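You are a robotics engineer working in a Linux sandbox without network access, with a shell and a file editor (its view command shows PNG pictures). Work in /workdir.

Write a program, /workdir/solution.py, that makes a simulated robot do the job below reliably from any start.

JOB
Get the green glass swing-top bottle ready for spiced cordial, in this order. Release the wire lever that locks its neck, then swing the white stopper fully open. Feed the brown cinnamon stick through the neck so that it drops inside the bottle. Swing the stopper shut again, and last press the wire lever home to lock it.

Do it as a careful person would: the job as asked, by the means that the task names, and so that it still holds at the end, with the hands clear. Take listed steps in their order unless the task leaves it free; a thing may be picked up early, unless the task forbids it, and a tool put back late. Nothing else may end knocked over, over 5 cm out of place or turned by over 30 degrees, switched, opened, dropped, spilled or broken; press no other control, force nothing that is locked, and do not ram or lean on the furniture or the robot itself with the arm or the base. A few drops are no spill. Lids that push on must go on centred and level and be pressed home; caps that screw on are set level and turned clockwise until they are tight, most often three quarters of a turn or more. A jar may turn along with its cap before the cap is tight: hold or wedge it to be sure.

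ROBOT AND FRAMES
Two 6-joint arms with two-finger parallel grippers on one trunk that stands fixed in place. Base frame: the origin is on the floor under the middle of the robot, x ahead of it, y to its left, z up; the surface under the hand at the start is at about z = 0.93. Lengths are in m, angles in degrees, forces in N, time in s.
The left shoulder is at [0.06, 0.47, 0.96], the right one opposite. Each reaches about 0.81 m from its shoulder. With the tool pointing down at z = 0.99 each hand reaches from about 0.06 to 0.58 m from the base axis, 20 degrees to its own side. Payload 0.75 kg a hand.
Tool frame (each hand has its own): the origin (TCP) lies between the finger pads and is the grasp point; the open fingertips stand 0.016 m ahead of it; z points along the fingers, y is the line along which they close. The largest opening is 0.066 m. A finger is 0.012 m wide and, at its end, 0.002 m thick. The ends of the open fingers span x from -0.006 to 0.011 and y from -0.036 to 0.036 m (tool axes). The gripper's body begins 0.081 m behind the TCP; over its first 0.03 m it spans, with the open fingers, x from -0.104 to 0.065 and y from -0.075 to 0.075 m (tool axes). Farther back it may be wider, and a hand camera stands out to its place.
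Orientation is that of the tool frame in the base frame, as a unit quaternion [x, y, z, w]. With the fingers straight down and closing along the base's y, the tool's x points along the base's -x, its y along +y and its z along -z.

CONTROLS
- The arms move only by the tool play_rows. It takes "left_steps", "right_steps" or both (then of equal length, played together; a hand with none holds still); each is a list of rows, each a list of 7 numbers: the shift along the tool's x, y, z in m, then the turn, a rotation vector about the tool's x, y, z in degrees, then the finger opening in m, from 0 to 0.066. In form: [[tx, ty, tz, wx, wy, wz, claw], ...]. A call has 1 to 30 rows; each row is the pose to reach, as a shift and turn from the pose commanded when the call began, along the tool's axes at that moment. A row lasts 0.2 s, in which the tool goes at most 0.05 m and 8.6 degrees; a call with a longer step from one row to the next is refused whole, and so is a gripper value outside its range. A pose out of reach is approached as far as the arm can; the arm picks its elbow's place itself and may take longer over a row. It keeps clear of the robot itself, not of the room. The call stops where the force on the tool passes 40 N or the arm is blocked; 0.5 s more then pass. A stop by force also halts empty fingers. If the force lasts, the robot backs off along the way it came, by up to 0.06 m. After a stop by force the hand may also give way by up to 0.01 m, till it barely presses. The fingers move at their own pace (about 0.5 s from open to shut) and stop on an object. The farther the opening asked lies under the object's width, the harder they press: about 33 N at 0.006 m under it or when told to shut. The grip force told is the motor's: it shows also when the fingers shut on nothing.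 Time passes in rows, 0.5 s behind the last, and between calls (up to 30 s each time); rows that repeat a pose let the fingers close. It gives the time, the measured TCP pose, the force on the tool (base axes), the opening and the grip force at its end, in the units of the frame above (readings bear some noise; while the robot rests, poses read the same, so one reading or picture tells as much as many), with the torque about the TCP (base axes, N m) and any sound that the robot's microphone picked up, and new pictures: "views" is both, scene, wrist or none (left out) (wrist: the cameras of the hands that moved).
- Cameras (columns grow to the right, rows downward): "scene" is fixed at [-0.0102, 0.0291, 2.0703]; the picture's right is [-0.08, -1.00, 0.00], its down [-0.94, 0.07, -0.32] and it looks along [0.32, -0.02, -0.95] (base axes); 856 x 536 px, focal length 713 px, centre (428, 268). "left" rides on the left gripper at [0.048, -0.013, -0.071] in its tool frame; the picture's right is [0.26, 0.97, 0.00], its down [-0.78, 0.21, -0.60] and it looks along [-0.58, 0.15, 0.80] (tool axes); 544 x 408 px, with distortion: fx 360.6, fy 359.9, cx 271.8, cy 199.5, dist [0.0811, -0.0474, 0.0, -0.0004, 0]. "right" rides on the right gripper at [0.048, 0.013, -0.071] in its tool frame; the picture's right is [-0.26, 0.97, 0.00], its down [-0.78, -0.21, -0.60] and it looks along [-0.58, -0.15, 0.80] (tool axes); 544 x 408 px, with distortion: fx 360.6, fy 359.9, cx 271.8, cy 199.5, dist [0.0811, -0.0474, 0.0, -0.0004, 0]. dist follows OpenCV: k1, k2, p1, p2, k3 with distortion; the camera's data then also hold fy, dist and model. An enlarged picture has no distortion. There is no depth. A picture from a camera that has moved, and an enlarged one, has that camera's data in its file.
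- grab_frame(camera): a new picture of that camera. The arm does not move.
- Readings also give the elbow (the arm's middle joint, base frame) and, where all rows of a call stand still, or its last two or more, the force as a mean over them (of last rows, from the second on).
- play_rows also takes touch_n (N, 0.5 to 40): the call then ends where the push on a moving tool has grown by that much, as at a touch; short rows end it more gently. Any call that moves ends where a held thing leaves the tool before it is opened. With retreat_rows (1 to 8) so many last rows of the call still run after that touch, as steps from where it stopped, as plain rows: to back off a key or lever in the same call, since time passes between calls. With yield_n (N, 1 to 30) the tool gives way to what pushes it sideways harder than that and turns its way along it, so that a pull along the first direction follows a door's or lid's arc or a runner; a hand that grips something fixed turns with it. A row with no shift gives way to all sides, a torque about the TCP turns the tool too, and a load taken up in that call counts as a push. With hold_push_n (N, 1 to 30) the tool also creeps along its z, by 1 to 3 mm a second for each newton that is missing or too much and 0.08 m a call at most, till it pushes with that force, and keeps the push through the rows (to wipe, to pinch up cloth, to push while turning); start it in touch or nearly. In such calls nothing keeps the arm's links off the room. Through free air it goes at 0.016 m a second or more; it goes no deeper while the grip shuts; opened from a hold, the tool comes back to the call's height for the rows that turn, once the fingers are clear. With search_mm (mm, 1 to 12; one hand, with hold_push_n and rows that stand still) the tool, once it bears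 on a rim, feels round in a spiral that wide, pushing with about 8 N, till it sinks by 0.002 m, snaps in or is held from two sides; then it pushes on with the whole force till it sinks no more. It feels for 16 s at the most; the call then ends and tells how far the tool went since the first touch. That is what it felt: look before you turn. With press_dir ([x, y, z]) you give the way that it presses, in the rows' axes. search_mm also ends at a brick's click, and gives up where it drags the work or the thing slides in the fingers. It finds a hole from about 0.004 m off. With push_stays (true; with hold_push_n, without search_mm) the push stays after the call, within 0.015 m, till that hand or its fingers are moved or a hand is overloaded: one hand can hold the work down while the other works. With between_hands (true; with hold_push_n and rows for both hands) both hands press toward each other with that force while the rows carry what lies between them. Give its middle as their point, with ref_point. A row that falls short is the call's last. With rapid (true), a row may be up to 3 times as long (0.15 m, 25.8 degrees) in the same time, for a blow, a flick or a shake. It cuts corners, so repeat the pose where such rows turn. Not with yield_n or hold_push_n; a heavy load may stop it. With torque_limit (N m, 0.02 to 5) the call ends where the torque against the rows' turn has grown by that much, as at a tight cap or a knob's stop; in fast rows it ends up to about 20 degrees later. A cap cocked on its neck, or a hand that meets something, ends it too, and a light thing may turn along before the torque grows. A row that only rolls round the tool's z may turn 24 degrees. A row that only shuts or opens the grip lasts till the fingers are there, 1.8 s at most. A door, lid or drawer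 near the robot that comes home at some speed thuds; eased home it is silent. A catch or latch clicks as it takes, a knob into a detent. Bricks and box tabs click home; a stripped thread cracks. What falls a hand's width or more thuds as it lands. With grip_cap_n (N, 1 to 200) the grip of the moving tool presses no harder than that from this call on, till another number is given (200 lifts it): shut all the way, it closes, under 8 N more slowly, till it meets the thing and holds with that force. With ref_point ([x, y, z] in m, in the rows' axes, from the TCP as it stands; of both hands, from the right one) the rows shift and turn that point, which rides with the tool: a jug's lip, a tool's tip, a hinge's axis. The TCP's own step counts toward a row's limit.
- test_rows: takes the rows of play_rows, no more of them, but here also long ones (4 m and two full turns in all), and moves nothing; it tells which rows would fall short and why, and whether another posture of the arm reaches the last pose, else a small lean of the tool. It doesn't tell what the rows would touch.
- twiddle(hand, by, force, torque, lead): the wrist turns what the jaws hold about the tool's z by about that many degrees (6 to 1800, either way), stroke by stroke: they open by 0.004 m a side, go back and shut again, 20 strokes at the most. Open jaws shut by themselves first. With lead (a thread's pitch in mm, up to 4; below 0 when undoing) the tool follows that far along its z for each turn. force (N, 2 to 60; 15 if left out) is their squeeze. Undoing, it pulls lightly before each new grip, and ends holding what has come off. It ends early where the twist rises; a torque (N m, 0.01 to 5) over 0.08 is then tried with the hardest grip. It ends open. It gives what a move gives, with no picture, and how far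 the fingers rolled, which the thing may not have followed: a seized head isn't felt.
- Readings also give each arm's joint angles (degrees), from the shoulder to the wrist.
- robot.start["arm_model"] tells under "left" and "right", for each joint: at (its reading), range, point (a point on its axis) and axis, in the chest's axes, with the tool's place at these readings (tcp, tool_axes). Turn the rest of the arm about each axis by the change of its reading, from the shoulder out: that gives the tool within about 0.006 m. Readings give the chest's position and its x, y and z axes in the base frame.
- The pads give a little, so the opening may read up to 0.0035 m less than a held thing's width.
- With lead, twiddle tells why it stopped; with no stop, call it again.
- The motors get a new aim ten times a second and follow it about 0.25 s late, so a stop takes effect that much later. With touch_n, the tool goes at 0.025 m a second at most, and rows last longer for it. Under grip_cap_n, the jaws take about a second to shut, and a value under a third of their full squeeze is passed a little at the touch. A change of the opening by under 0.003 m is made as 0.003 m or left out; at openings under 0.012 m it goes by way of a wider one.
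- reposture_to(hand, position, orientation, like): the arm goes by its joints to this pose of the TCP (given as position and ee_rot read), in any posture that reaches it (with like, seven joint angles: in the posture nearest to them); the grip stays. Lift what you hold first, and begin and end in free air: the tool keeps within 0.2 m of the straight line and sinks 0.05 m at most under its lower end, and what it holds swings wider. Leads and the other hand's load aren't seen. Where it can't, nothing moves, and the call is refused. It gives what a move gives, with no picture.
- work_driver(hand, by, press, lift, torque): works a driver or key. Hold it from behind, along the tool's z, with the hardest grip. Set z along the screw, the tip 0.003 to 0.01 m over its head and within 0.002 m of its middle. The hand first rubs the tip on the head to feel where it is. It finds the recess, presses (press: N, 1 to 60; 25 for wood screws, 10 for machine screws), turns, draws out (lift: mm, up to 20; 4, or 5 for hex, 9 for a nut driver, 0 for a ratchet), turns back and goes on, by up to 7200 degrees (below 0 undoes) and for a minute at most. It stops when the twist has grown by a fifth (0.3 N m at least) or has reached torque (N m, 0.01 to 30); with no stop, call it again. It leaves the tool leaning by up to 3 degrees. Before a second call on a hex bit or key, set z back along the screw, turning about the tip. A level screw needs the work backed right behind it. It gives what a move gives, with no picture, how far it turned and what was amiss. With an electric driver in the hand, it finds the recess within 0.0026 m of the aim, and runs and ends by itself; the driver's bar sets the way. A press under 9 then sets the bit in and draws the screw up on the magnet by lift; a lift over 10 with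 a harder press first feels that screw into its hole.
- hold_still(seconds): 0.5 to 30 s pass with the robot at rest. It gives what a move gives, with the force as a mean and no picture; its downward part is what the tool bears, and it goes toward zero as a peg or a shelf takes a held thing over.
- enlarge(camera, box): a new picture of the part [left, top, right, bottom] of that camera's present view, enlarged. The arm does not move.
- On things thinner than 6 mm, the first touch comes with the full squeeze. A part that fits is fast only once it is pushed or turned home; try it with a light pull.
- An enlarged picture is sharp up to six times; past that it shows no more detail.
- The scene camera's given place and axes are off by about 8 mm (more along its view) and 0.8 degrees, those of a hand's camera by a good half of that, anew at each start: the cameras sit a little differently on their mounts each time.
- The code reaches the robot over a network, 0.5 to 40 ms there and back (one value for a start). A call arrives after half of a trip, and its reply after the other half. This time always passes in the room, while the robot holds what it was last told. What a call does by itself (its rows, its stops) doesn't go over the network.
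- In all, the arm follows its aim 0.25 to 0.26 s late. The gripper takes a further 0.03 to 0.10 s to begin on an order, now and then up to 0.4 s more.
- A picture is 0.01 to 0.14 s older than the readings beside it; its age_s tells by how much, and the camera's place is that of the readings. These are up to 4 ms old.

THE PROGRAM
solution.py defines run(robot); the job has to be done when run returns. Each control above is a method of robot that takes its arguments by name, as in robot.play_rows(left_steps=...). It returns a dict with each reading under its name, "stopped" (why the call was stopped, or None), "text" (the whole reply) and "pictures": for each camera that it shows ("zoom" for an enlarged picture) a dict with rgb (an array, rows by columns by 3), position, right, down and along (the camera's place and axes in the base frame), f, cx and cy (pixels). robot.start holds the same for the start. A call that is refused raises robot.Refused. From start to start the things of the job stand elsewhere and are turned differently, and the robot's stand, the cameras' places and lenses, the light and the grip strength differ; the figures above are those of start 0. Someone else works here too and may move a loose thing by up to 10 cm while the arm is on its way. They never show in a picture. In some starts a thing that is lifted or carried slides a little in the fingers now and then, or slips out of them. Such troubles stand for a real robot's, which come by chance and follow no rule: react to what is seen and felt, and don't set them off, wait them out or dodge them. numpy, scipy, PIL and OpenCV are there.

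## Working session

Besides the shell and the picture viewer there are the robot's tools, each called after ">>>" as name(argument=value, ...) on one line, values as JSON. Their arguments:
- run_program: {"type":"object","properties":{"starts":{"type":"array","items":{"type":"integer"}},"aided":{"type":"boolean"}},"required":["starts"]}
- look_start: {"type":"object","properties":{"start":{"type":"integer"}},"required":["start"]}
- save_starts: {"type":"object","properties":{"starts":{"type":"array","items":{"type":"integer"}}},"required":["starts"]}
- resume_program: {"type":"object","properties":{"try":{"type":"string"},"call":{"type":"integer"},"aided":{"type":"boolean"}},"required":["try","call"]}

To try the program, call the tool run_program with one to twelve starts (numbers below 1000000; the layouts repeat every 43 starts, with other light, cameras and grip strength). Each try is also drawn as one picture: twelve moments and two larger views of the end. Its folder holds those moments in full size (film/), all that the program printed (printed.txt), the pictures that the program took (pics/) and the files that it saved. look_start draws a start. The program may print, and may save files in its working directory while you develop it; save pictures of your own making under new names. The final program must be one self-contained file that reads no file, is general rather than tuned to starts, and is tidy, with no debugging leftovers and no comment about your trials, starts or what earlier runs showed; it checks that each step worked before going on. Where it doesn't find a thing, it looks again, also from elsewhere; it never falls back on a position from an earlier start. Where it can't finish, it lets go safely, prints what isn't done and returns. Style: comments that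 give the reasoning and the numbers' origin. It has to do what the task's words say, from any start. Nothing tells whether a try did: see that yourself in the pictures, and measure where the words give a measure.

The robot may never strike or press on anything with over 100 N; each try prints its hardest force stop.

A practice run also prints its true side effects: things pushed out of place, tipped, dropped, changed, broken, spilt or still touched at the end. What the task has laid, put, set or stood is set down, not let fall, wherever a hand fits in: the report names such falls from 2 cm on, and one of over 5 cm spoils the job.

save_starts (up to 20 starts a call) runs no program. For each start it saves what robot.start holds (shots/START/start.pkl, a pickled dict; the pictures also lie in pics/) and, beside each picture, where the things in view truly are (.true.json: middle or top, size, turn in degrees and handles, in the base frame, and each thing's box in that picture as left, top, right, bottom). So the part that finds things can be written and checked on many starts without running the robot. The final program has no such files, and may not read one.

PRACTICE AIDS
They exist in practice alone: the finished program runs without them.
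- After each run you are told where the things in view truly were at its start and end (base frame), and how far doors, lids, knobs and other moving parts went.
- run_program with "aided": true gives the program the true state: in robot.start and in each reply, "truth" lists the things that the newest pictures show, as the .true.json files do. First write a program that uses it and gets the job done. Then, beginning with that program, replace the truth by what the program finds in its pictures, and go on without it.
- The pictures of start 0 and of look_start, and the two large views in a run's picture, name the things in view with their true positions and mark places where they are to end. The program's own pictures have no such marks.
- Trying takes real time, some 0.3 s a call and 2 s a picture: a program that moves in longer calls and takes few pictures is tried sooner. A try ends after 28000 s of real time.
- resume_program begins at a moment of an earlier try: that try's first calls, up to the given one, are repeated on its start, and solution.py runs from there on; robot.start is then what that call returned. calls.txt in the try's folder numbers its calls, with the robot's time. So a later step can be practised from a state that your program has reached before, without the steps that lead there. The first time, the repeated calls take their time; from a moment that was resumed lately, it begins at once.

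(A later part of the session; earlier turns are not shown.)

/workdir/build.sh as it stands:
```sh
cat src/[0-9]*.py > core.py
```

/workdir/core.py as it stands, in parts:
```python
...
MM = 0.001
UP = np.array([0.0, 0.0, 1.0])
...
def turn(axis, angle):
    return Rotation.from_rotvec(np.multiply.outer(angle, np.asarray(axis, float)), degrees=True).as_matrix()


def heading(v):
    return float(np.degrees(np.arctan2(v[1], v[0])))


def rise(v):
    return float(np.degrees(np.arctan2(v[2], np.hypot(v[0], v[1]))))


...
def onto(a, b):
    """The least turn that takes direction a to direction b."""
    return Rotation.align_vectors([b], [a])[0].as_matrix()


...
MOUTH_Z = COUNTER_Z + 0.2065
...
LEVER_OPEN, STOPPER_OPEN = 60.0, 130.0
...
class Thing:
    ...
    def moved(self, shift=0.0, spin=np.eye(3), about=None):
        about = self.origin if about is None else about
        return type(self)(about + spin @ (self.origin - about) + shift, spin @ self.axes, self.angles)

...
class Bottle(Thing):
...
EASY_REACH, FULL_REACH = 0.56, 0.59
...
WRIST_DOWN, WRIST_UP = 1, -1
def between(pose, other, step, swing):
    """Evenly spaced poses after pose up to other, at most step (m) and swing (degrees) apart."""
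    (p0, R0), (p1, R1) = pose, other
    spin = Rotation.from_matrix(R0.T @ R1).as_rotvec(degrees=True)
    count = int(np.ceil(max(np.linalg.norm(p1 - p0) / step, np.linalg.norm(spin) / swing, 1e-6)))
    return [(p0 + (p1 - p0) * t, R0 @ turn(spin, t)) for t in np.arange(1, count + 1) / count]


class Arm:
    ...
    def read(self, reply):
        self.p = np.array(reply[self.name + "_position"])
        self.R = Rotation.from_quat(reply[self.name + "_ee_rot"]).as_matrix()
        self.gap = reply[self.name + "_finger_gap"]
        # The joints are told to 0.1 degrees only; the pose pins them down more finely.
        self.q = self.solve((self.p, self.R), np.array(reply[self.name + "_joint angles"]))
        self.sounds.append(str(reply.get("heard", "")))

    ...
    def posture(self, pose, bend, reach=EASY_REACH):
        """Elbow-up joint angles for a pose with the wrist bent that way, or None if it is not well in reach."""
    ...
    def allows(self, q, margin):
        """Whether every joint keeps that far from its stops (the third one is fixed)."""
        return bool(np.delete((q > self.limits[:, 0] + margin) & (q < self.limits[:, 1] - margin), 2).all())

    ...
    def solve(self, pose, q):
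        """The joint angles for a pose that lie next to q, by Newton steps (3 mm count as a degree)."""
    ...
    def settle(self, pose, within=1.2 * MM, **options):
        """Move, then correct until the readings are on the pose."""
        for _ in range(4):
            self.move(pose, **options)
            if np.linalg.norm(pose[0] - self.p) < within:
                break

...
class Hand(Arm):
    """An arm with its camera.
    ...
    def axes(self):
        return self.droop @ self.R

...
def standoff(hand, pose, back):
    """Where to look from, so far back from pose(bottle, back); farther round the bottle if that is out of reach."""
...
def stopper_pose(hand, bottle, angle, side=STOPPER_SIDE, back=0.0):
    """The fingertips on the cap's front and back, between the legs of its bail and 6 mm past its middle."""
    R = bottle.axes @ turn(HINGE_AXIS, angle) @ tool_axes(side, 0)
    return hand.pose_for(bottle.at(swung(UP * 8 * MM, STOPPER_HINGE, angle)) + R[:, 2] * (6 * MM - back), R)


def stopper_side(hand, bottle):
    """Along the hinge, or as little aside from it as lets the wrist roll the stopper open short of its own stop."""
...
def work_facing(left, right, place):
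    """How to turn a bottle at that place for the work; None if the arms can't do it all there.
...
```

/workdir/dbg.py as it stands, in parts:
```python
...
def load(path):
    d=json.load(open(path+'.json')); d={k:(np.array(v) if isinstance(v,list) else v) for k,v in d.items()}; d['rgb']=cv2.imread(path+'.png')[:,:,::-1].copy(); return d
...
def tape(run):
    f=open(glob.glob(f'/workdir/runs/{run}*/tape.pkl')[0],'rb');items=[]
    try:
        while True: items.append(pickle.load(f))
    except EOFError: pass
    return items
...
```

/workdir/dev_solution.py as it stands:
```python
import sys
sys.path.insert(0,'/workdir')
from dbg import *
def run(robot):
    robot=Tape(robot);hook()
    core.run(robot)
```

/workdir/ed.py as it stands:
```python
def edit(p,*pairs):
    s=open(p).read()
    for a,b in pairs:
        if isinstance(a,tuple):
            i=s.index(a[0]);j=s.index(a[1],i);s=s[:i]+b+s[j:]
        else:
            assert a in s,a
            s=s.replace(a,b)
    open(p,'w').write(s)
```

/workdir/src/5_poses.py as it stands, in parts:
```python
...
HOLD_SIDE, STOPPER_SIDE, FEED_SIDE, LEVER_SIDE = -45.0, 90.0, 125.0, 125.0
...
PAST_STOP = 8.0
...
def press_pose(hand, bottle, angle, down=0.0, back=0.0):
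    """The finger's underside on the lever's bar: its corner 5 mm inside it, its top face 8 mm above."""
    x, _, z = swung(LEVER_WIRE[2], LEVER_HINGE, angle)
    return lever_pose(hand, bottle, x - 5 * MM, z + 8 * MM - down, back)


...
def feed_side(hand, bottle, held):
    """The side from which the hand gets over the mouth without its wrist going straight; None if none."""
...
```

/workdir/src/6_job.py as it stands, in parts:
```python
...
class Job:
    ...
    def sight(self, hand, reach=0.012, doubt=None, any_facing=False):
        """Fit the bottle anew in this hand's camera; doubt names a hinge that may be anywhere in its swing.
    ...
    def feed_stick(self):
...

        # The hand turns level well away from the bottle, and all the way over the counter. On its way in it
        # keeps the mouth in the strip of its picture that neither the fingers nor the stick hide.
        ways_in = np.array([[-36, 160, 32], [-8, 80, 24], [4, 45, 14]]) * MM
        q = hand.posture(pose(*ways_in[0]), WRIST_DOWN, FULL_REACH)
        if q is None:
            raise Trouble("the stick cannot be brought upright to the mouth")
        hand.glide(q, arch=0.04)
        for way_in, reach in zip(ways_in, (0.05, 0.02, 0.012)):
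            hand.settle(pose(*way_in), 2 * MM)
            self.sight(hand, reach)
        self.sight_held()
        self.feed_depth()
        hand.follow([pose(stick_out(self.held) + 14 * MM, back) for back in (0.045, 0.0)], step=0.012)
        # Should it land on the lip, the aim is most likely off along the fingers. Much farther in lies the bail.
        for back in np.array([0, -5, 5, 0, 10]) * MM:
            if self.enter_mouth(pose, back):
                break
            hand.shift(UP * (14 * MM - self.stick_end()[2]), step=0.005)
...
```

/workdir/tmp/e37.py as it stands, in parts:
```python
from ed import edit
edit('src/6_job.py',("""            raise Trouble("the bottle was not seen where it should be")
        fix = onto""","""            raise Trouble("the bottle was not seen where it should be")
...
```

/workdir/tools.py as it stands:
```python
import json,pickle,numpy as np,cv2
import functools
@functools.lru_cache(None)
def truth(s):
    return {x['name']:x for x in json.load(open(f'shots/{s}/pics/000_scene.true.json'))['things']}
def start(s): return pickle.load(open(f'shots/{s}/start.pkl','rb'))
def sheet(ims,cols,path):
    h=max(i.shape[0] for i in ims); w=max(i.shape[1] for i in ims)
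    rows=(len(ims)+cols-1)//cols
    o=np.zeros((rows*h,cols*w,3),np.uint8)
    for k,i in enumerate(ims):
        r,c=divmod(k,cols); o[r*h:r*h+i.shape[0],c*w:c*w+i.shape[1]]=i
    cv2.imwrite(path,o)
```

```bash
cd /workdir; cat src/5_poses.py
```

```text
# ---------------------------------------------------------------- where the hands go

# The body (68 mm) is wider than the jaws, so the bottle is held by its shoulder, below the lever.
HOLD_DEPTH, HOLD_POINT, HOLD_GAP = 65 * MM, np.array([2.8, 0.0, 4.0]) * MM, 53 * MM
# The shoulder's width grows by so much for each millimetre down: if the bottle slides, the jaws' gap tells.
TAPER = 0.63
# Where it is narrower than this, a finger may be under the lever.
LEAST_HOLD_GAP = 44 * MM
# Headings of the fingers, counted from the lever's side. The two hands come from opposite sides: the
# stopper is taken along its hinge; the lever and the mouth from a little more in front, clear of the glass.
HOLD_SIDE, STOPPER_SIDE, FEED_SIDE, LEVER_SIDE = -45.0, 90.0, 125.0, 125.0
# The lever is worked with one corner of the lower finger, jaws open so that the camera sees past them.
FINGER_CORNER = np.array([-2.2, 33.0, 16.0]) * MM
# Its way (x, z in the bottle's axes): in between the glass and the lever's bar, then up just inside the
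# bar's arc (which ends at z = -6), and on past that by as much as the arm may trail under its drag.
LEVER_LIFT = np.array([[21.5, -47], [22, -41], [24.5, -36], [27, -28], [28, -18], [28, 1]]) * MM
# The cap is rolled this far past its stop: its taper has 4 degrees of play in the fingers, the arm as much again.
PAST_STOP = 8.0
# Where the axis of a stick that was picked off the counter passes between the pads.
PINCH = np.array([2.8, 0.0, 13.0]) * MM
# A hand's camera looks across the fingers; drawn back, the hand keeps its aim in view by shifting so much along x.
SIGHT_SLOPE = 0.4
# Where both arms reach the bottle best, if the counter's edge and the stick allow it.
BEST_PLACE = np.array([0.40, 0.02, MOUTH_Z])
# What is set down keeps this far from the edge: its own half, and what the camera and the arm may be off.
EDGE_MARGIN = 0.065
# A way to get at the stick; led is the stick (or where one would lie between the fingers) with its leading end ahead.
Pick = collections.namedtuple("Pick", "cost led tilt lean how")


def stand_places(edge):
    """The places to choose from for the bottle, best first."""
    nearest = max(edge + EDGE_MARGIN, BEST_PLACE[0] - 0.02)
    places = [np.array([x, y, MOUTH_Z]) for x in np.arange(nearest, 0.53, 0.02) for y in np.arange(-0.08, 0.17, 0.02)]
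    return sorted(places, key=lambda place: flat_distance(place, BEST_PLACE))


def hold_pose(hand, origin, azimuth, back=0.0):
    """Level fingers round the bottle's shoulder, or drawn back and a little up from there."""
    R = tool_axes(azimuth, 0)
    return hand.pose_for(origin - UP * (HOLD_DEPTH - 0.2 * back) - R[:, 2] * back, R, HOLD_POINT)


def hold_range(hand, origin):
    """The least and greatest heading in which the hand can lift a bottle there, keeping to its own side."""
    def reaches(azimuth, back):
        return hand.posture(hold_pose(hand, origin, azimuth, back), WRIST_UP, reach) is not None

    for reach in np.arange(LADEN_REACH, FULL_REACH, 0.0125):
        headings = [a for a in np.arange(-20.0, 101.0, 2.5) * hand.inward if reaches(a, 0.0) and reaches(a, 0.07)]
        if headings:
            return np.array([min(headings), max(headings)])
    return None


def hold_standoff(hand, origin):
    """From where to come at a bottle: straight from the shoulder if it can be, and from far enough
    to clear it even if it has been moved by 10 cm."""
    straight = heading(origin - hand.shoulder)
    for back, swivel in itertools.product((0.16, 0.12, 0.08), (0, 10, 20, 30, 40)):
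        pose = hold_pose(hand, origin, straight - swivel * hand.inward, back)
        q = hand.posture(pose, WRIST_UP, FULL_REACH)
        if q is not None and q[5] < -10:
            return pose
    raise Trouble("the bottle is out of reach")


def standoff(hand, pose, back):
    """Where to look from, so far back from pose(bottle, back); farther round the bottle if that is out of reach."""
    for swivel in (0, -10, 10, -20, 20, -30):
        p, R = pose(hand.bottle.moved(spin=turn(UP, swivel)), back)
        # Within 2 cm of the aim there is no room for the shift.
        p = p + R[:, 0] * SIGHT_SLOPE * (back - 0.02)
        q = hand.posture((p, R), WRIST_UP, FULL_REACH - 0.01)
        if q is not None and hand.allows(q, 5):
            return p, R
    raise TooFar("the bottle's neck is out of reach")


def lever_pose(hand, bottle, x, z, back=0.0):
    R = bottle.axes @ tool_axes(LEVER_SIDE, 0, -90)
    return hand.pose_for(bottle.at([x, -2 * MM, z]) - R[:, 2] * back, R, FINGER_CORNER)


def press_pose(hand, bottle, angle, down=0.0, back=0.0):
    """The finger's underside on the lever's bar: its corner 5 mm inside it, its top face 8 mm above."""
    x, _, z = swung(LEVER_WIRE[2], LEVER_HINGE, angle)
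    return lever_pose(hand, bottle, x - 5 * MM, z + 8 * MM - down, back)


def stopper_pose(hand, bottle, angle, side=STOPPER_SIDE, back=0.0):
    """The fingertips on the cap's front and back, between the legs of its bail and 6 mm past its middle."""
    R = bottle.axes @ turn(HINGE_AXIS, angle) @ tool_axes(side, 0)
    return hand.pose_for(bottle.at(swung(UP * 8 * MM, STOPPER_HINGE, angle)) + R[:, 2] * (6 * MM - back), R)


def stopper_side(hand, bottle):
    """Along the hinge, or as little aside from it as lets the wrist roll the stopper open short of its own stop."""
    for side in STOPPER_SIDE - np.array([0, 6, 12, 18]):
        q = hand.posture(stopper_pose(hand, bottle, STOPPER_OPEN + PAST_STOP, side), WRIST_UP, FULL_REACH)
        if q is not None and hand.allows(q, 5):
            return side
    return STOPPER_SIDE


def pinch_offset(tilt):
    """How far from its middle the stick is pinched, toward the end that goes in first.

    That leaves 29 mm standing out, as much as the camera sees; or more, if the tilt
    means that the fingers will point upward and so have their thick part near the lip."""
    return (6 + 0.25 * tilt) * MM


def pick_pose(hand, stick, tilt, lean, up=0.0):
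    """The fingertips on the counter astride the stick, the camera on the side of its leading end.

    The hand tilts along the stick and leans across it; raised, it also draws back to keep it in view."""
    ahead = level(stick.facing)
    R = turn(ahead, lean) @ tool_axes(stick.facing + 180, 90 + tilt)
    spot, away = stick.origin + ahead * pinch_offset(tilt) - UP * STICK_HALF[2], R @ [SIGHT_SLOPE, 0, -1]
    return hand.pose_for(spot + away * up / away[2], R)


def as_picked(tilt):
    """The stick in the tool's axes, as pick_pose means to get it."""
    axes = tool_axes(180, 90 + tilt).T
    return HeldStick(PINCH - axes[:, 0] * pinch_offset(tilt), axes)


def stick_out(held):
    return float((held.origin - PINCH) @ held.axes[:, 0] + STICK_HALF[0])


def feed_pose(hand, bottle, held, side, height, back=0.0, aside=0.0):
    """The held stick upright on the neck's axis with the pinch at that height, or back and aside from there."""
    R = tool_axes(side, 0)
    R = bottle.axes @ onto(R @ held.axes[:, 0], -UP) @ R
    pinch = held.at([STICK_HALF[0] - stick_out(held), 0, 0])
    return hand.pose_for(bottle.at(UP * height) - R[:, 2] * back - R[:, 1] * aside, R, pinch)


def feed_side(hand, bottle, held):
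    """The side from which the hand gets over the mouth without its wrist going straight; None if none."""
    for side in np.arange(FEED_SIDE, 80, -10):
        postures = [hand.posture(feed_pose(hand, bottle, held, side, 0.035, back), WRIST_DOWN, reach)
                    for back, reach in ((0.0, FULL_REACH - 0.01), (0.16, EASY_REACH))]
        if all(q is not None and q[5] > 20 for q in postures):
            return side
    return None


def work_facing(left, right, place):
    """How to turn a bottle at that place for the work; None if the arms can't do it all there.

    Turned too far one way, the lever is out of reach; the other way, the wrist cannot roll the stopper open.
    The right hand is midway with its fingers some 42 degrees inward at the lever. The bottle may end 8 off."""
    for inward in (42, 38, 34, 30):
        facing = heading(place - right.shoulder) + inward - LEVER_SIDE
        less, more = (Bottle(place, turn(UP, facing + error)) for error in (-8, 8))
        poses = [press_pose(right, more, 70), stopper_pose(right, less, 0), stopper_pose(right, less, 135)]
        if (all(right.posture(pose, WRIST_UP, EASY_REACH + 0.015) is not None for pose in poses)
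                and left.posture(hold_pose(left, place, facing + HOLD_SIDE), WRIST_UP) is not None):
            return facing
    return None


# The fingers and the gripper's body as boxes in the tool's axes, from the robot's description.
HAND_BOXES = np.array([[[-0.03, -0.05, -0.08], [0.03, 0.05, 0.016]], [[-0.104, -0.075, -0.24], [0.065, 0.075, -0.08]]])


def clearance(right, pose, bottle):
    """How far the right hand and forearm at pose keep from the bottle and the left hand that holds it."""
    # Balls: up the bottle, round its lever and open stopper, and along the left hand.
    back = -level(bottle.facing + HOLD_SIDE)
    centres = [bottle.origin - UP * z for z in (0.0, 0.06, 0.12, 0.18)]
    centres += [bottle.origin - UP * HOLD_DEPTH + back * d for d in (0.05, 0.12, 0.2)]
    radii = np.array([0.05, 0.045, 0.04, 0.04, 0.06, 0.095, 0.09])
    local = ((centres - pose[0]) @ pose[1])[:, None]
    to_hand = np.linalg.norm(local - np.clip(local, HAND_BOXES[:, 0], HAND_BOXES[:, 1]), axis=-1).min(1) - radii
    # The arm swings in from the right, so the bottle has to be to the left of it or beyond its wrist.
    wrist = right.stretch(pose)
    beyond, beside, _ = (bottle.origin - right.shoulder - wrist) @ turn(UP, heading(wrist))
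    return min(to_hand.min(), max(beyond, beside) - 0.1)


def reaches_down(right, led, tilt, lean, reach):
    """The posture for that pick, if the arm has room to come down to it and keeps its wrist bent."""
    q, above = (right.posture(pick_pose(right, led, tilt, lean, up), WRIST_DOWN, most)
                for up, most in ((0.0, reach), (0.07, FULL_REACH)))
    return q if q is not None and above is not None and q[5] > 20 else None


def pick_choices(right, stick):
    """The ways to take the stick for feeding, best first. Leaning more, the upper finger would miss it."""
    choices = []
    for led in (stick, stick.moved(spin=turn(UP, 180))):
        for tilt, lean in itertools.product(range(-12, 19, 6), range(-12, 13, 6)):
            q = reaches_down(right, led, tilt, lean, EASY_REACH)
            if q is not None:
                # Upright is best; the wrist should also end up near the roll in which it will feed (-100).
                cost = (tilt / 12) ** 2 + (lean / 9) ** 2 + ((q[6] + 60) / 150) ** 2
                choices.append(Pick(cost, led, tilt, lean, "lift"))
    return sorted(choices, key=lambda pick: pick.cost)


def fetch_choices(right, stick):
    """The ways to draw a far stick nearer, best first: pinched, or raked by open fingers set down behind it.

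    Tilted by more than 45 degrees, the camera would meet the counter."""
    choices = []
    for spin in (0, 90, 180, 270):
        turned, how = stick.moved(spin=turn(UP, spin)), "rake" if spin % 180 else "drag"
        if abs(wrap(turned.facing - heading(right.shoulder - stick.origin))) < 55:
            for tilt, lean in itertools.product(range(-45, 1, 5), (0,) if how == "rake" else (-12, 0, 12)):
                led = turned.moved(-turned.axes[:, 0] * (pinch_offset(tilt) + 0.025)) if how == "rake" else turned
                for strain, reach in enumerate((EASY_REACH, EASY_REACH + 0.015, FULL_REACH)):
                    if reaches_down(right, led, tilt, lean, reach) is not None:
                        choices.append(Pick(4 * strain + (tilt / 25) ** 2 + (lean / 9) ** 2, led, tilt, lean, how))
    return sorted(choices, key=lambda pick: pick.cost)


def stick_choices(right, stick):
    return pick_choices(right, stick) or fetch_choices(right, stick)


def best_pick(right, choices, bottle, margin):
    """The first choice that keeps clear of the bottle and from which the stick can be fed."""
    for pick in choices:
        if (all(clearance(right, pick_pose(right, *pick[1:4], up), bottle) > margin for up in (0.0, 0.07))
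                and (pick.how != "lift" or feed_side(right, bottle, as_picked(pick.tilt)) is not None)):
            return pick
    return None


def work_stand(left, right, stick, places):
    """Where and how the bottle should stand for the work, leaving room to pick up the stick."""
    choices = stick_choices(right, stick)
    for margin in (0.05, 0.03):
        least, stand = np.inf, None
        for place in places:
            cost = flat_distance(place, BEST_PLACE) / 0.04
            facing = work_facing(left, right, place) if cost < least else None
            if facing is not None:
                bottle = Bottle(place, turn(UP, facing))
                pick = best_pick(right, choices, bottle, margin)
                if pick is not None and cost + pick.cost < least:
                    least, stand = cost + pick.cost, bottle
        if stand is not None:
            return stand
    raise Trouble("the stick lies where the right hand cannot get at it")
```

```bash
cd /workdir; cat > tmp/t5.py <<'E'
from dbg import *
for f in sorted(glob.glob('runs/032_start1005/pics/*.json')):
    d=json.load(open(f))
    p=np.array(d['position']);a=np.array(d['along'])
    print(os.path.basename(f)[:3],'scene' if p[2]>1.9 else f"{(p*1000).round().astype(int)} h{heading(a):.0f} r{rise(a):.0f}",end=' | ')
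E
PYTHONPATH=.:$PYTHONPATH python tmp/t5.py | tr -s ' '
```

```text
000 [ 253 458 1230] h15 r-54 | 000 [ 252 -458 1229] h-16 r-54 | 000 scene | 001 scene | 002 scene | 003 scene | 004 scene | 010 [ 232 204 1060] h-44 r35 | 013 [ 246 168 1050] h-45 r37 | 015 [ 266 138 1047] h-45 r37 | 017 [ 286 111 1040] h-45 r37 | 020 [ 353 150 1044] h-76 r34 | 024 [ 355 118 1034] h-76 r35 | 029 [ 357 78 1029] h-75 r35 | 032 [ 359 78 1039] h-75 r34 | 035 [ 360 77 1045] h-76 r35 | 038 [ 345 88 1048] h-58 r36 | 040 [ 332 94 1050] h-41 r37 | 043 [ 322 96 1050] h-24 r36 | 045 [ 323 94 1049] h-7 r37 | 048 [ 327 90 1049] h10 r37 | 055 [ 328 89 1029] h9 r39 | 059 [ 328 89 1029] h10 r39 | 062 [ 378 243 1048] h-74 r34 | 064 [ 379 214 1040] h-75 r33 | 067 [ 383 174 1028] h-75 r34 | 071 [ 384 174 1039] h-74 r34 | 073 [ 384 174 1044] h-75 r35 | 076 [ 359 163 1044] h-53 r35 | 078 [ 340 144 1043] h-32 r35 | 081 [ 328 118 1042] h-11 r36 | 083 [ 327 89 1043] h10 r36 | 089 [ 328 90 1028] h10 r38 | 093 [ 328 90 1028] h10 r38 | 096 [ 370 239 1049] h-70 r35 | 099 [ 371 211 1040] h-71 r33 | 105 [ 379 173 1028] h-71 r35 | 114 [ 492 -116 1110] h122 r9 | 117 [ 481 -59 1103] h123 r9 | 121 [ 464 -20 1105] h123 r9 | 129 [ 467 -39 1135] h122 r8 | 134 [ 303 2 1083] h40 r33 | 139 [ 330 32 1102] h45 r35 | 151 [ 339 -22 1168] h91 r-14 | 159 scene | 160 scene | 164 [ 440 -1 1099] h-99 r-73 | 170 [ 447 -21 1049] h-103 r-72 | 185 [ 410 -138 1131] h79 r18 | 189 [ 404 -67 1138] h77 r15 | 192 [ 396 -34 1135] h77 r16 | 193 [ 396 -34 1135] h77 r16 | 217 scene | 218 scene | 219 scene | 224 [ 232 272 1057] h-35 r35 | 227 [ 252 240 1042] h-36 r39 | 229 [ 276 211 1037] h-37 r39 | 231 [ 297 190 1031] h-37 r40 | 233 [ 377 238 1042] h-74 r36 | 235 [ 378 199 1025] h-73 r41 | 239 [ 389 161 1022] h-76 r41 | 244 [ 388 166 1029] h-76 r39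 | 246 [ 392 163 1025] h-76 r41 | 255 [ 283 -46 1188] h76 r-16 | 267 scene | 268 scene | 269 scene | 274 [ 234 274 1059] h-35 r35 | 277 [ 251 238 1041] h-36 r39 | 279 [ 276 213 1039] h-37 r39 | 281 [ 299 191 1033] h-37 r40 | 283 [ 380 238 1040] h-76 r37 | 285 [ 380 204 1030] h-74 r38 | 288 [ 384 166 1025] h-74 r38 | 293 [ 382 174 1027] h-74 r34 | 296 [ 384 171 1033] h-75 r35 | 306 [ 319 -67 1168] h89 r-11 | 309 [ 328 -12 1172] h88 r-14 | 312 [ 349 23 1149] h91 r-9 | 324 [ 338 -17 1160] h90 r-14 | 331 scene | 332 scene | 337 [ 438 2 1097] h-100 r-73 | 340 [ 446 -18 1051] h-104 r-72 | 355 [ 367 -132 1142] h69 r15 | 358 [ 375 -59 1137] h67 r15 | 360 [ 369 -28 1142] h66 r13 | 361 [ 369 -28 1142] h66 r13 | 366 [ 365 16 1161] h65 r13 | 367 scene | 370 [ 365 19 1156] h65 r13 | 371 scene | 375 [ 368 19 1136] h65 r13 | 376 [ 368 19 1136] h65 r13 | 385 scene | 386 scene | 387 scene | 388 scene | 389 scene | 397 [ 278 -42 1182] h74 r-17 | 408 [ 320 -65 1169] h91 r-11 | 411 [ 339 -17 1156] h92 r-10 | 415 [ 347 23 1148] h90 r-10 | 427 [ 292 16 1085] h35 r34 | 430 [ 486 -51 1148] h127 r11 | 434 [ 472 -20 1156] h125 r11 | 444 [ 467 -41 1120] h122 r11 | 450 [ 382 171 1034] h-75 r35 | 452 [ 257 93 1039] h9 r36 | 454 [ 288 90 1041] h8 r35 | 456 [ 328 91 1032] h9 r35 | 460 [ 329 88 1040] h8 r35 | 462 [ 329 89 1049] h9 r36 | 464 [ 329 97 1050] h-12 r36 | 466 [ 338 103 1047] h-33 r35 | 468 [ 357 103 1055] h-54 r35 | 470 [ 380 93 1054] h-74 r34 | 477 [ 382 95 1029] h-74 r36 | 480 [ 381 96 1029] h-74 r36 | 483 [ 253 16 1038] h8 r37 | 485 [ 281 15 1040] h8 r35 | 490 [ 321 14 1031] h8 r35 | 493 [ 322 11 1039] h7 r35 | 495 [ 320 15 1042] h6 r35 | 497 [ 321 13 1048] h7 r36 | 499 [ 318 35 1048] h-13 r36 | 501 [ 323 58 1051] h-35 r35 | 503 [ 339 72 1054] h-55 r35 | 505 [ 359 76 1049] h-75 r35 | 511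 [ 359 78 1028] h-76 r35 | 515 [ 359 77 1028] h-76 r35 | 516 [ 359 77 1028] h-76 r35 | 
```

```bash
cd /workdir; grep -l "cannot turn\|cannot reach" runs/0[23]*/printed.txt; grep -n -B6 -A8 "cannot turn" runs/031_start112/log.txt | cut -c1-170 | head -40; n=$(grep "cannot turn" runs/031_start112/log.txt | head -1 | cut -d' ' -f1); grep -B3 -A3 "^$n " runs/031_start112/moves.txt | cut -c1-200
```

```text
runs/021_start17/printed.txt
runs/022_start17/printed.txt
runs/023_start16/printed.txt
runs/023_start26/printed.txt
runs/029_start14/printed.txt
runs/030_start14/printed.txt
runs/030_start80/printed.txt
runs/031_start112/printed.txt
runs/032_start1005/printed.txt
116-#215 v61 d [1 5 4] [ 741 -349  938] tilt [ 1. -0.] psi 179 =0.25 |  [413  98 961] y117 t43
117-#216 v62 d [-9  5  0] [ 693 -349  934] tilt [ 2.7 -0.7] psi 179 =0.35 |  [413  98 961] y117 t43
118-#217 v63 d [-8  1 -6] [444 227 928] tilt [-0.6 -6.7] psi 3 =0.48 |  [413  98 961] y117 t43
119-#217 shut_stopper
120-#217 swing_stopper 0.0
121-#224 v64 d [  7   2 -26] [ 421   94 1118] tilt [2.3 3.2] psi -40 L58 S129 =0.58 |  L59 S130 [ 412   97 1033] y-41 t0
122:#224 TROUBLE swing_stopper a joint of the right arm cannot turn that far
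123:#224 TROUBLE shut_stopper a joint of the right arm cannot turn that far
124-#224 clear_right
125-#228 shut_stopper
126-#228 swing_stopper 0.0
127-#235 v65 d [-2 -1 -8] [ 421   95 1119] tilt [2.2 2.6] psi -40 L59 S130 =0.55 |  L59 S130 [ 412   97 1033] y-40 t0
128-#237 v66 d [-2  0  0] [ 420   96 1126] tilt [0.3 0.3] psi -40 L60 S129 =0.53 |  L59 S130 [ 412   97 1033] y-40 t0
129-#240 v67 d [0 2 0] [ 420   98 1126] tilt [ 0.1 -0.4] psi -39 L60 S130 =0.53 |  L58 S130 [ 412   97 1033] y-40 t0
130-#247 heard  thud
131-#252 v68 d [-6  1  4] [ 414   99 1130] tilt [-0.7 -2.5] psi -38 L58 S-1 =0.53 |  L58 S-0 [ 411   96 1033] y-40 t0
#221 r p=[0.3396 0.0006 1.1503] e=[ 0.8  1.3 -9.1] gap=0.066 q=[  61.    3.    0.  111.   11.  -30. -139.] sag=[ 0.   1.  -0.   0.3  0.3  0.1 -0.1] {'step': 0.04, 'swing': 8.0}
#222 r p=[ 0.3397 -0.0008  1.1562] e=[ 0.8 -0.  -3.3] gap=0.066 q=[  61.    3.   -0.  111.   11.  -31. -139.] sag=[ 0.   1.1 -0.   0.5  0.5  0.1 -0.4] {}
#223 r p=[0.3382 0.0001 1.1588] e=[-0.7  0.9 -0.7] gap=0.066 q=[  61.    3.    0.  111.   10.  -31. -139.] sag=[ 0.   1.2 -0.   0.4 -0.   0.1 -0.2] {}
#224 r p=[0.3382 0.0001 1.1588] e=[-0.7  0.9 -0.7] gap=0.066 q=[  61.    3.    0.  111.   10.  -31. -139.] sag=[ 0.   1.2 -0.   0.4 -0.   0.1 -0.2] {}
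#226 r p=[ 0.3914 -0.2112  1.2535] e=[-3.5  0.5  3.5] gap=0.066 q=[ 20. -21.   0. 113. -88. -40.  87.] sag=[ 0.3  0.7  0.   0.4 -0.5  0.3  0.2] {'step': 0.04, 'swing': 8.0}
#228 r p=[ 0.2996 -0.4693  1.1565] e=[-0.9  0.2 -1.7] gap=0.066 q=[ -0. -19.   0.  91.   0. 109.   0.] sag=[-0.   0.6  0.   0.3  0.1 -0.  -0.1] {'step': 0.04, 'swing': 8.0}
#229 r p=[ 0.2947 -0.3858  1.05  ] e=[-0.3 -1.3 -0.2] gap=0.066 q=[ 20. -21.   0. 113.  -0.  88.   0.] sag=[-0.2  0.6  0.   0.3  0.   0.2  0. ] {'step': 0.04, 'swing': 8.0}
```

```bash
cd /workdir; cat > tmp/t6.py <<'E'
from dbg import *
T=tape('031_start112')
class R: start=T[0]
h=Hand(R,'right');h.read(T[223][1]);print(h.q.round(1),h.limits.T)
view,guess,extra,t,n=pickle.load(open('runs/031_start112/look64.pkl','rb'))
fix=onto(n.axes[:,2],UP);h.droop=fix;b=n.moved(spin=fix,about=h.p);h.bottle=b
def pose(bottle,back): return stopper_pose(h,bottle,129,stopper_side(h,bottle),back)
print('side',stopper_side(h,b))
B=standoff(h,pose,0.06);print(h.posture(B,WRIST_UP,FULL_REACH).round(1))
q=h.q
for p in between((h.p,h.R),B,0.01,3):
    q=h.solve(p,q);print(q.round(1))
for back in (0.022,0): print(back,h.posture(pose(b,back),WRIST_UP,FULL_REACH))
E
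PYTHONPATH=.:$PYTHONPATH python tmp/t6.py
```

```text
[  61.2    2.7    0.   111.    10.   -30.7 -138.6] [[-175. -104.    0.    2. -175. -105. -175.]
 [ 175.   70.    0.  178.  175.  126.  175.]]
side 90.0
[ 71.1  17.1   0.   87.5  73.3 -32.1 161.8]
[  62.7    4.1    0.   108.7   17.7  -29.4 -145.7]
[  64.2    5.7    0.   106.3   25.8  -28.5 -153.2]
[  65.5    7.3    0.   103.7   34.2  -28.  -161. ]
[  66.8    9.     0.   100.9   42.7  -28.  -168.9]
[  68.    10.9    0.    97.9   51.   -28.4 -176.8]
[  69.1   12.8    0.    94.7   58.9  -29.3 -184.3]
[  70.1   14.9    0.    91.2   66.4  -30.5 -191.5]
[  71.1   17.1    0.    87.5   73.3  -32.1 -198.1]
0.022 None
0 [ 65.0366  24.9447   0.      77.2998  61.352  -16.66   171.4987]
```

```bash
cd /workdir; for r in 031_start112 033_start1006 033_start1005; do echo $r; grep -E "^#[0-9]+ (release_lever|open_stopper|feed_stick|shut_stopper|lock_lever|put_back)" runs/$r/log.txt | tr '\n' ' '; echo; grep " r p=" runs/$r/moves.txt | sed 's/ e=.*q=/ /; s/ sag.*//' | awk '{n=$1; $1="";$2=""; print n,$0}' | sed 's/p=\[[^]]*\]//' | tr -s ' ' | tr -d '.' | awk 'NR%2==0' | tr '\n' ';' | cut -c1-2600; echo; done
```

```text
031_start112
#0 release_lever #103 open_stopper #117 feed_stick #135 feed_stick #217 shut_stopper #228 shut_stopper #252 lock_lever #263 put_back 
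#92 [ 31 20 -0 91 -76 -56 -24];#94 [ 31 20 -0 90 -76 -56 -24];#98 [ 41 25 -0 80 -74 -41 -21];#101 [ 43 27 -0 70 -83 -36 -9];#104 [ 64 15 -0 95 51 -28 -46];#109 [ 64 24 -0 78 65 -21 -62];#113 [ 63 26 -0 81 26 -21 -158];#116 [ 64 14 0 97 21 -26 -150];#120 [ 20 -21 -0 113 -87 -41 86];#125 [ 20 -21 -0 113 -0 88 -0];#127 [44 14 -0 88 0 43 -1];#130 [43 27 0 79 3 40 -5];#134 [ 20 -22 0 113 -0 87 0];#138 [ 20 -21 0 113 -0 88 -0];#140 [39 12 -0 93 2 36 -3];#143 [39 29 -0 78 3 33 -4];#146 [39 39 0 60 3 41 -5];#148 [39 39 -0 60 3 41 -5];#150 [39 40 0 62 4 38 -5];#152 [39 40 0 62 4 37 -5];#156 [39 17 0 91 4 31 -5];#159 [ -0 -19 0 91 0 109 0];#163 [ 36 33 0 52 1 83 -95];#165 [ 37 32 -0 52 1 83 -96];#169 [ 39 32 0 62 0 74 -91];#171 [ 39 32 0 62 0 74 -92];#173 [ 39 32 0 65 0 71 -91];#175 [ 39 32 0 66 0 69 -91];#178 [ 39 24 -0 68 0 75 -91];#180 [ 28 19 -0 103 114 65 -129];#183 [ 37 23 -0 88 115 56 -121];#186 [ 41 24 0 83 115 52 -120];#190 [ 46 28 0 70 109 44 -110];#194 [ 46 28 0 71 110 44 -111];#196 [ 45 27 0 71 110 44 -110];#200 [ 45 28 -0 72 111 45 -113];#202 [ 45 28 0 73 113 45 -115];#208 [ 42 22 -0 82 113 49 -116];#211 [ 20 -21 -0 113 -0 88 0];#218 [ 20 -21 0 113 -0 88 -0];#222 [ 61 3 -0 111 11 -31 -139];#224 [ 61 3 0 111 10 -31 -139];#228 [ -0 -19 0 91 0 109 0];#232 [ 62 5 0 111 15 -30 -143];#234 [ 62 5 0 110 15 -31 -143];#238 [ 64 21 -0 88 28 -22 -156];#242 [ 64 25 -0 81 29 -20 -156];#244 [ 64 25 -0 81 29 -19 -157];#248 [ 64 23 0 77 68 -20 -63];#251 [ 66 14 -0 96 55 -27 -50];#255 [ 40 26 -0 69 -87 -43 -5];#258 [ 42 29 0 63 -89 -41 -2];#260 [ 42 30 -0 70 -80 -42 -14];#262 [ 38 24 0 78 -79 -46 -17];#265 [ 20 -21 0 113 -87 -40 86];

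033_start1006
#0 release_lever #86 open_stopper #101 feed_stick #158 shut_stopper #181 lock_lever #193 put_back 
#70 [ 20 -21 -0 109 -0 92 0];#73 [ 20 22 0 89 -84 -74 -21];#76 [ 27 19 -0 90 -81 -66 -22];#79 [ 32 20 -0 89 -78 -61 -23];#81 [ 32 20 -0 89 -78 -62 -23];#84 [ 34 21 -0 79 -84 -58 -12];#87 [ 53 0 -0 116 -6 -28 5];#90 [ 51 6 -0 104 -25 -21 23];#94 [ 52 9 -0 99 -26 -19 23];#99 [ 57 3 0 109 -7 -22 -125];#102 [ 55 -9 -0 118 -16 -20 -117];#106 [ -0 -19 0 91 0 109 -0];#110 [ 29 18 -0 75 -0 88 -24];#113 [ 29 22 -0 76 -0 82 -24];#116 [ 29 24 0 74 -0 82 -23];#118 [ 29 24 -0 76 0 80 -23];#120 [ 29 24 0 77 0 78 -23];#122 [ 29 24 0 78 -0 77 -23];#125 [ 30 18 -0 76 1 86 -23];#127 [ 17 18 -0 101 101 79 -121];#131 [ 32 20 -0 88 105 63 -115];#135 [ 38 20 0 81 104 55 -109];#139 [ 38 20 0 82 104 56 -110];#143 [ 38 20 0 84 106 56 -114];#149 [ 33 16 0 90 105 61 -113];#152 [ 20 -22 -0 113 0 88 1];#159 [ 20 -21 0 113 0 88 0];#163 [ 54 -11 0 122 -5 -23 -127];#167 [ 59 6 0 106 6 -22 -137];#169 [ 59 6 0 106 6 -23 -137];#173 [ 59 10 0 101 6 -22 -137];#177 [ 54 9 -0 100 -8 -20 13];#180 [ 53 -0 0 115 -6 -25 4];#184 [ 32 18 0 81 -84 -62 -13];#186 [ 32 18 -0 81 -83 -62 -13];#189 [ 34 23 -0 82 -79 -62 -20];#191 [ 30 22 0 85 -81 -66 -20];#194 [ 25 17 0 88 -83 -70 -18];#197 [ -0 -19 -0 91 0 109 -0];

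033_start1005
#0 release_lever #112 open_stopper #128 feed_stick #191 shut_stopper #215 lock_lever #226 put_back 
#97 [ 32 18 -0 93 -76 -56 -25];#99 [ 32 18 0 93 -75 -56 -25];#103 [ 43 26 -0 80 -78 -45 -17];#105 [ 43 26 -0 79 -78 -45 -16];#108 [ 45 29 -0 75 -79 -43 -15];#110 [ 44 28 -0 68 -88 -42 -3];#113 [ 65 12 0 98 38 -22 -35];#116 [ 65 19 0 86 47 -21 -43];#120 [ 64 23 -0 79 48 -18 -45];#124 [ 64 24 0 83 8 -21 -144];#127 [ 63 12 0 99 8 -26 -136];#131 [ 20 -21 0 113 -87 -41 86];#136 [ 20 -20 -0 112 0 88 -0];#138 [ 47 37 -0 46 8 80 135];#140 [ 47 36 0 46 8 80 135];#145 [ 38 20 -0 83 12 60 125];#147 [ 38 21 -0 84 11 58 125];#149 [ 38 21 0 85 12 57 125];#153 [ 32 12 0 85 74 55 -86];#156 [ 41 20 -0 73 69 48 -75];#158 [ 41 19 0 72 68 48 -74];#163 [ 49 29 0 53 55 45 -58];#165 [ 49 29 -0 54 55 44 -58];#169 [ 49 29 -0 54 56 44 -59];#171 [ 49 28 0 54 56 44 -59];#175 [ 49 28 0 57 58 43 -61];#177 [ 49 28 0 59 59 42 -63];#183 [ 41 12 -0 72 61 49 -66];#186 [ 0 -19 -0 91 -0 109 0];#195 [ 65 4 0 110 20 -28 -149];#197 [ 65 4 -0 110 19 -29 -148];#201 [ 67 21 0 88 26 -26 -153];#203 [ 67 22 0 88 28 -26 -155];#207 [ 66 25 -0 81 24 -23 -152];#211 [ 65 23 0 78 61 -21 -51];#214 [ 68 14 -0 96 50 -29 -44];#218 [ 41 26 -0 70 -85 -49 -5];#221 [ 44 29 -0 64 -88 -45 -1];#223 [ 44 30 -0 72 -79 -45 -13];#225 [ 40 24 -0 79 -80 -50 -15];#228 [ 20 -21 -0 112 -88 -40 87];
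```

```bash
cd /workdir; cat > tmp/t7.py <<'E'
from dbg import *
T=tape('031_start112')
class R: start=T[0]
r=Hand(R,'right');l=Hand(R,'left')
for x in (0.38,0.40,0.44,0.48):
  for y in np.arange(-0.08,0.17,0.04):
    place=np.array([x,y,MOUTH_Z]);f=work_facing(l,r,place)
    if f is None: print(x,round(y,2),None);continue
    o=[]
    for e in (-12,-8,-4,0,8):
        b=Bottle(place,turn(UP,f+e))
        o.append([ (lambda q: None if q is None else int(q[6]))(r.posture(stopper_pose(r,b,138,s),WRIST_UP,FULL_REACH)) for s in (90,84,78,72)])
    print(x,round(y,2),'facing',round(f),'inward',round(f+125-heading(place-r.shoulder)),o)
E
PYTHONPATH=.:$PYTHONPATH python tmp/t7.py
```

```text
0.38 -0.08 facing -32 inward 42 [[-167, -151, -139, -131], [-156, -140, -130, -124], [-142, -129, -121, -117], [-128, -119, -114, -111], [-104, -102, -101, -101]]
0.38 -0.04 facing -30 inward 42 [[-167, -150, -138, -130], [-155, -139, -129, -123], [-141, -128, -121, -116], [-127, -118, -113, -110], [-104, -101, -100, -100]]
0.38 0.0 facing -27 inward 42 [[-167, -150, -138, -130], [-155, -139, -129, -122], [-141, -128, -120, -115], [-126, -117, -112, -109], [-102, -100, -99, -99]]
0.38 0.04 facing -25 inward 42 [[-169, -150, -137, -129], [-155, -138, -128, -121], [-140, -126, -119, -114], [-125, -116, -111, -107], [-100, -98, -97, -97]]
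0.38 0.08 facing -27 inward 38 [[None, -163, -147, -136], [-172, -151, -137, -128], [-157, -138, -126, -119], [-140, -125, -117, -112], [-108, -103, -101, -99]]
0.38 0.12 facing -33 inward 30 [[154, 172, -170, -155], [161, None, -159, -145], [170, -166, -148, -136], [None, -152, -136, -126], [-139, -122, -114, -109]]
0.38 0.16 None
0.4 -0.08 facing -34 inward 42 [[-167, -151, -139, -131], [-156, -140, -130, -123], [-142, -129, -121, -117], [-128, -119, -113, -111], [-104, -102, -101, -100]]
0.4 -0.04 facing -31 inward 42 [[-167, -150, -138, -130], [-155, -139, -129, -123], [-141, -128, -121, -116], [-127, -118, -113, -110], [-103, -101, -100, -99]]
0.4 0.0 facing -29 inward 42 [[-168, -150, -138, -129], [-155, -139, -128, -122], [-141, -127, -120, -115], [-126, -117, -112, -109], [-102, -100, -99, -98]]
0.4 0.04 facing -27 inward 42 [[-169, -150, -137, -128], [-156, -138, -127, -121], [-140, -126, -118, -113], [-124, -115, -110, -107], [-99, -97, -96, -96]]
0.4 0.08 facing -37 inward 30 [[159, None, -167, -154], [166, None, -158, -145], [None, -164, -147, -136], [-173, -151, -136, -127], [-139, -124, -116, -111]]
0.4 0.12 None
0.4 0.16 None
0.44 -0.08 facing -37 inward 42 [[-167, -150, -138, -130], [-155, -139, -129, -123], [-141, -128, -121, -116], [-127, -118, -113, -110], [-103, -101, -100, -100]]
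0.44 -0.04 facing -34 inward 42 [[-167, -150, -138, -130], [-155, -139, -129, -122], [-141, -127, -120, -115], [-126, -117, -112, -109], [-102, -100, -99, -98]]
0.44 0.0 facing -32 inward 42 [[-169, -150, -137, -129], [-155, -138, -128, -121], [-140, -126, -119, -114], [-125, -115, -110, -107], [-100, -98, -97, -96]]
0.44 0.04 facing -34 inward 38 [[None, -163, -147, -136], [-171, -151, -137, -128], [-157, -138, -126, -119], [-140, -125, -117, -112], [-108, -103, -101, -99]]
0.44 0.08 facing -40 inward 30 [[155, 172, -170, -155], [161, None, -159, -145], [170, -166, -148, -136], [None, -152, -136, -126], [-139, -122, -114, -109]]
0.44 0.12 None
0.44 0.16 None
0.48 -0.08 facing -40 inward 42 [[-167, -150, -138, -130], [-155, -139, -129, -122], [-141, -127, -120, -115], [-126, -117, -112, -109], [-102, -100, -99, -98]]
0.48 -0.04 facing -37 inward 42 [[-169, -150, -137, -129], [-155, -138, -128, -121], [-140, -126, -119, -114], [-125, -116, -111, -108], [-100, -98, -97, -97]]
0.48 0.0 facing -39 inward 38 [[None, -162, -147, -136], [-171, -151, -137, -128], [-156, -138, -127, -120], [-140, -125, -117, -112], [-108, -104, -101, -100]]
0.48 0.04 facing -44 inward 30 [[156, None, -169, -155], [163, None, -159, -145], [172, -165, -148, -136], [None, -152, -136, -127], [-139, -123, -115, -110]]
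0.48 0.08 None
0.48 0.12 None
0.48 0.16 None
```

```bash
cd /workdir; cat > tmp/e38.py <<'E'
from ed import edit
edit('src/5_poses.py',("""def standoff(hand, pose, back):
""",'''def reaches_neck(right, pose, reach):
    """Whether the right hand gets to that pose with its wrist up and 5 degrees to spare at each joint.

    At the neck its roll is under 30 degrees; one far above that really lies beyond the stop at -175."""
    q = right.posture(pose, WRIST_UP, reach)
    return q is not None and right.allows(q, 5) and q[6] < 90


def standoff(hand, pose, back):
'''),("""        q = hand.posture((p, R), WRIST_UP, FULL_REACH - 0.01)
        if q is not None and hand.allows(q, 5):
            return p, R
""","""        if reaches_neck(hand, (p, R), FULL_REACH - 0.01):
            return p, R
"""),("""        q = hand.posture(stopper_pose(hand, bottle, STOPPER_OPEN + PAST_STOP, side), WRIST_UP, FULL_REACH)
        if q is not None and hand.allows(q, 5):
            return side
""","""        if reaches_neck(hand, stopper_pose(hand, bottle, STOPPER_OPEN + PAST_STOP, side), FULL_REACH):
            return side
"""),("""        poses = [press_pose(right, more, 70), stopper_pose(right, less, 0), stopper_pose(right, less, 135)]
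        if (all(right.posture(pose, WRIST_UP, EASY_REACH + 0.015) is not None for pose in poses)
""","""        poses = [press_pose(right, more, 70), stopper_pose(right, less, 0),
                 stopper_pose(right, less, STOPPER_OPEN + PAST_STOP, STOPPER_SIDE - 12)]
        if (all(reaches_neck(right, pose, EASY_REACH + 0.015) for pose in poses)
"""))
edit('src/6_job.py',("""        for way_in, reach in zip(ways_in, (0.05, 0.02, 0.012)):
            hand.settle(pose(*way_in), 2 * MM)
""","""        hand.settle(pose(*ways_in[0]), 2 * MM)
        # With its wrist turned over, the hand sees the bottle up to 3 cm from where it did, which may cost it reach.
        side = feed_side(hand, self.sight(hand, 0.05), self.held) or side
        for way_in, reach in zip(ways_in[1:], (0.02, 0.012)):
            hand.settle(pose(*way_in), 2 * MM)
"""))
E
export PYTHONPATH=.:$PYTHONPATH; python tmp/e38.py; sh build.sh; python tmp/t7.py | cut -c1-150 | grep -v "inward 42"; python tmp/t6.py
```

```text
0.38 0.08 facing -27 inward 38 [[None, -163, -147, -136], [-172, -151, -137, -128], [-157, -138, -126, -119], [-140, -125, -117, -112], [-108, -103, -
0.38 0.12 facing -33 inward 30 [[154, 172, -170, -155], [161, None, -159, -145], [170, -166, -148, -136], [None, -152, -136, -126], [-139, -122, -114,
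0.38 0.16 None
0.4 0.08 facing -33 inward 34 [[166, None, -158, -145], [None, -164, -147, -136], [-173, -151, -136, -127], [-158, -137, -126, -119], [-121, -112, -10
0.4 0.12 None
0.4 0.16 None
0.44 0.04 facing -34 inward 38 [[None, -163, -147, -136], [-171, -151, -137, -128], [-157, -138, -126, -119], [-140, -125, -117, -112], [-108, -103, -
0.44 0.08 facing -40 inward 30 [[155, 172, -170, -155], [161, None, -159, -145], [170, -166, -148, -136], [None, -152, -136, -126], [-139, -122, -114,
0.44 0.12 None
0.44 0.16 None
0.48 0.0 facing -39 inward 38 [[None, -162, -147, -136], [-171, -151, -137, -128], [-156, -138, -127, -120], [-140, -125, -117, -112], [-108, -104, -1
0.48 0.04 facing -40 inward 34 [[163, None, -159, -145], [172, -165, -148, -136], [None, -152, -136, -127], [-159, -137, -125, -118], [-120, -111, -10
0.48 0.08 None
0.48 0.12 None
0.48 0.16 None
[  61.2    2.7    0.   111.    10.   -30.7 -138.6] [[-175. -104.    0.    2. -175. -105. -175.]
 [ 175.   70.    0.  178.  175.  126.  175.]]
side 84.0
[  63.    13.6    0.    97.    23.   -23.1 -150.6]
[  61.5    4.2    0.   109.2   11.5  -29.7 -139.9]
[  61.8    5.8   -0.   107.3   13.1  -28.6 -141.4]
[  62.1    7.3   -0.   105.4   14.8  -27.6 -142.9]
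[  62.3    8.9   -0.   103.4   16.6  -26.5 -144.6]
[  62.6   10.5    0.   101.3   18.5  -25.4 -146.4]
[  62.8   12.     0.    99.2   20.7  -24.3 -148.4]
[  63.    13.6    0.    97.1   23.   -23.1 -150.6]
0.022 [  63.8486   21.1613    0.       87.0599   27.5998  -21.1631 -155.2258]
0 [  63.402    25.1274    0.       80.3523   30.0963  -18.5549 -158.0171]
```

```bash
cd /workdir; cat > tmp/t8.py <<'E'
from dbg import *
import importlib.util
s=importlib.util.spec_from_file_location('o','old/core_032.py');o=importlib.util.module_from_spec(s);s.loader.exec_module(o)
T=tape('031_start112')
class R: start=T[0]
r=Hand(R,'right');l=Hand(R,'left')
for x in np.arange(0.38,0.53,0.02):
  row=[]
  for y in np.arange(-0.08,0.17,0.02):
    place=np.array([x,y,MOUTH_Z]);fs=[f(l,r,place) for f in (o.work_facing,work_facing)]
    row.append('/'.join('--' if f is None else str(round(f+125-heading(place-r.shoulder))) for f in fs))
  print(round(x,2),' '.join(row))
E
PYTHONPATH=.:$PYTHONPATH python tmp/t8.py; cp dev_solution.py solution.py
```

```text
0.38 42/42 42/42 42/42 42/42 42/42 42/42 42/42 42/42 38/38 30/34 30/30 --/-- --/--
0.4 42/42 42/42 42/42 42/42 42/42 42/42 42/42 38/38 30/34 30/30 --/-- --/-- --/--
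0.42 42/42 42/42 42/42 42/42 42/42 42/42 42/42 38/38 30/34 30/30 --/-- --/-- --/--
0.44 42/42 42/42 42/42 42/42 42/42 42/42 38/38 30/34 30/30 --/-- --/-- --/-- --/--
0.46 42/42 42/42 42/42 42/42 42/42 38/38 30/34 30/30 --/-- --/-- --/-- --/-- --/--
0.48 42/42 42/42 42/42 42/42 38/38 30/34 30/34 30/30 --/-- --/-- --/-- --/-- --/--
0.5 --/-- 42/42 42/42 38/38 38/38 30/34 30/30 --/-- --/-- --/-- --/-- --/-- --/--
0.52 --/-- --/-- --/-- 38/38 30/34 30/30 --/-- --/-- --/-- --/-- --/-- --/-- --/--
```

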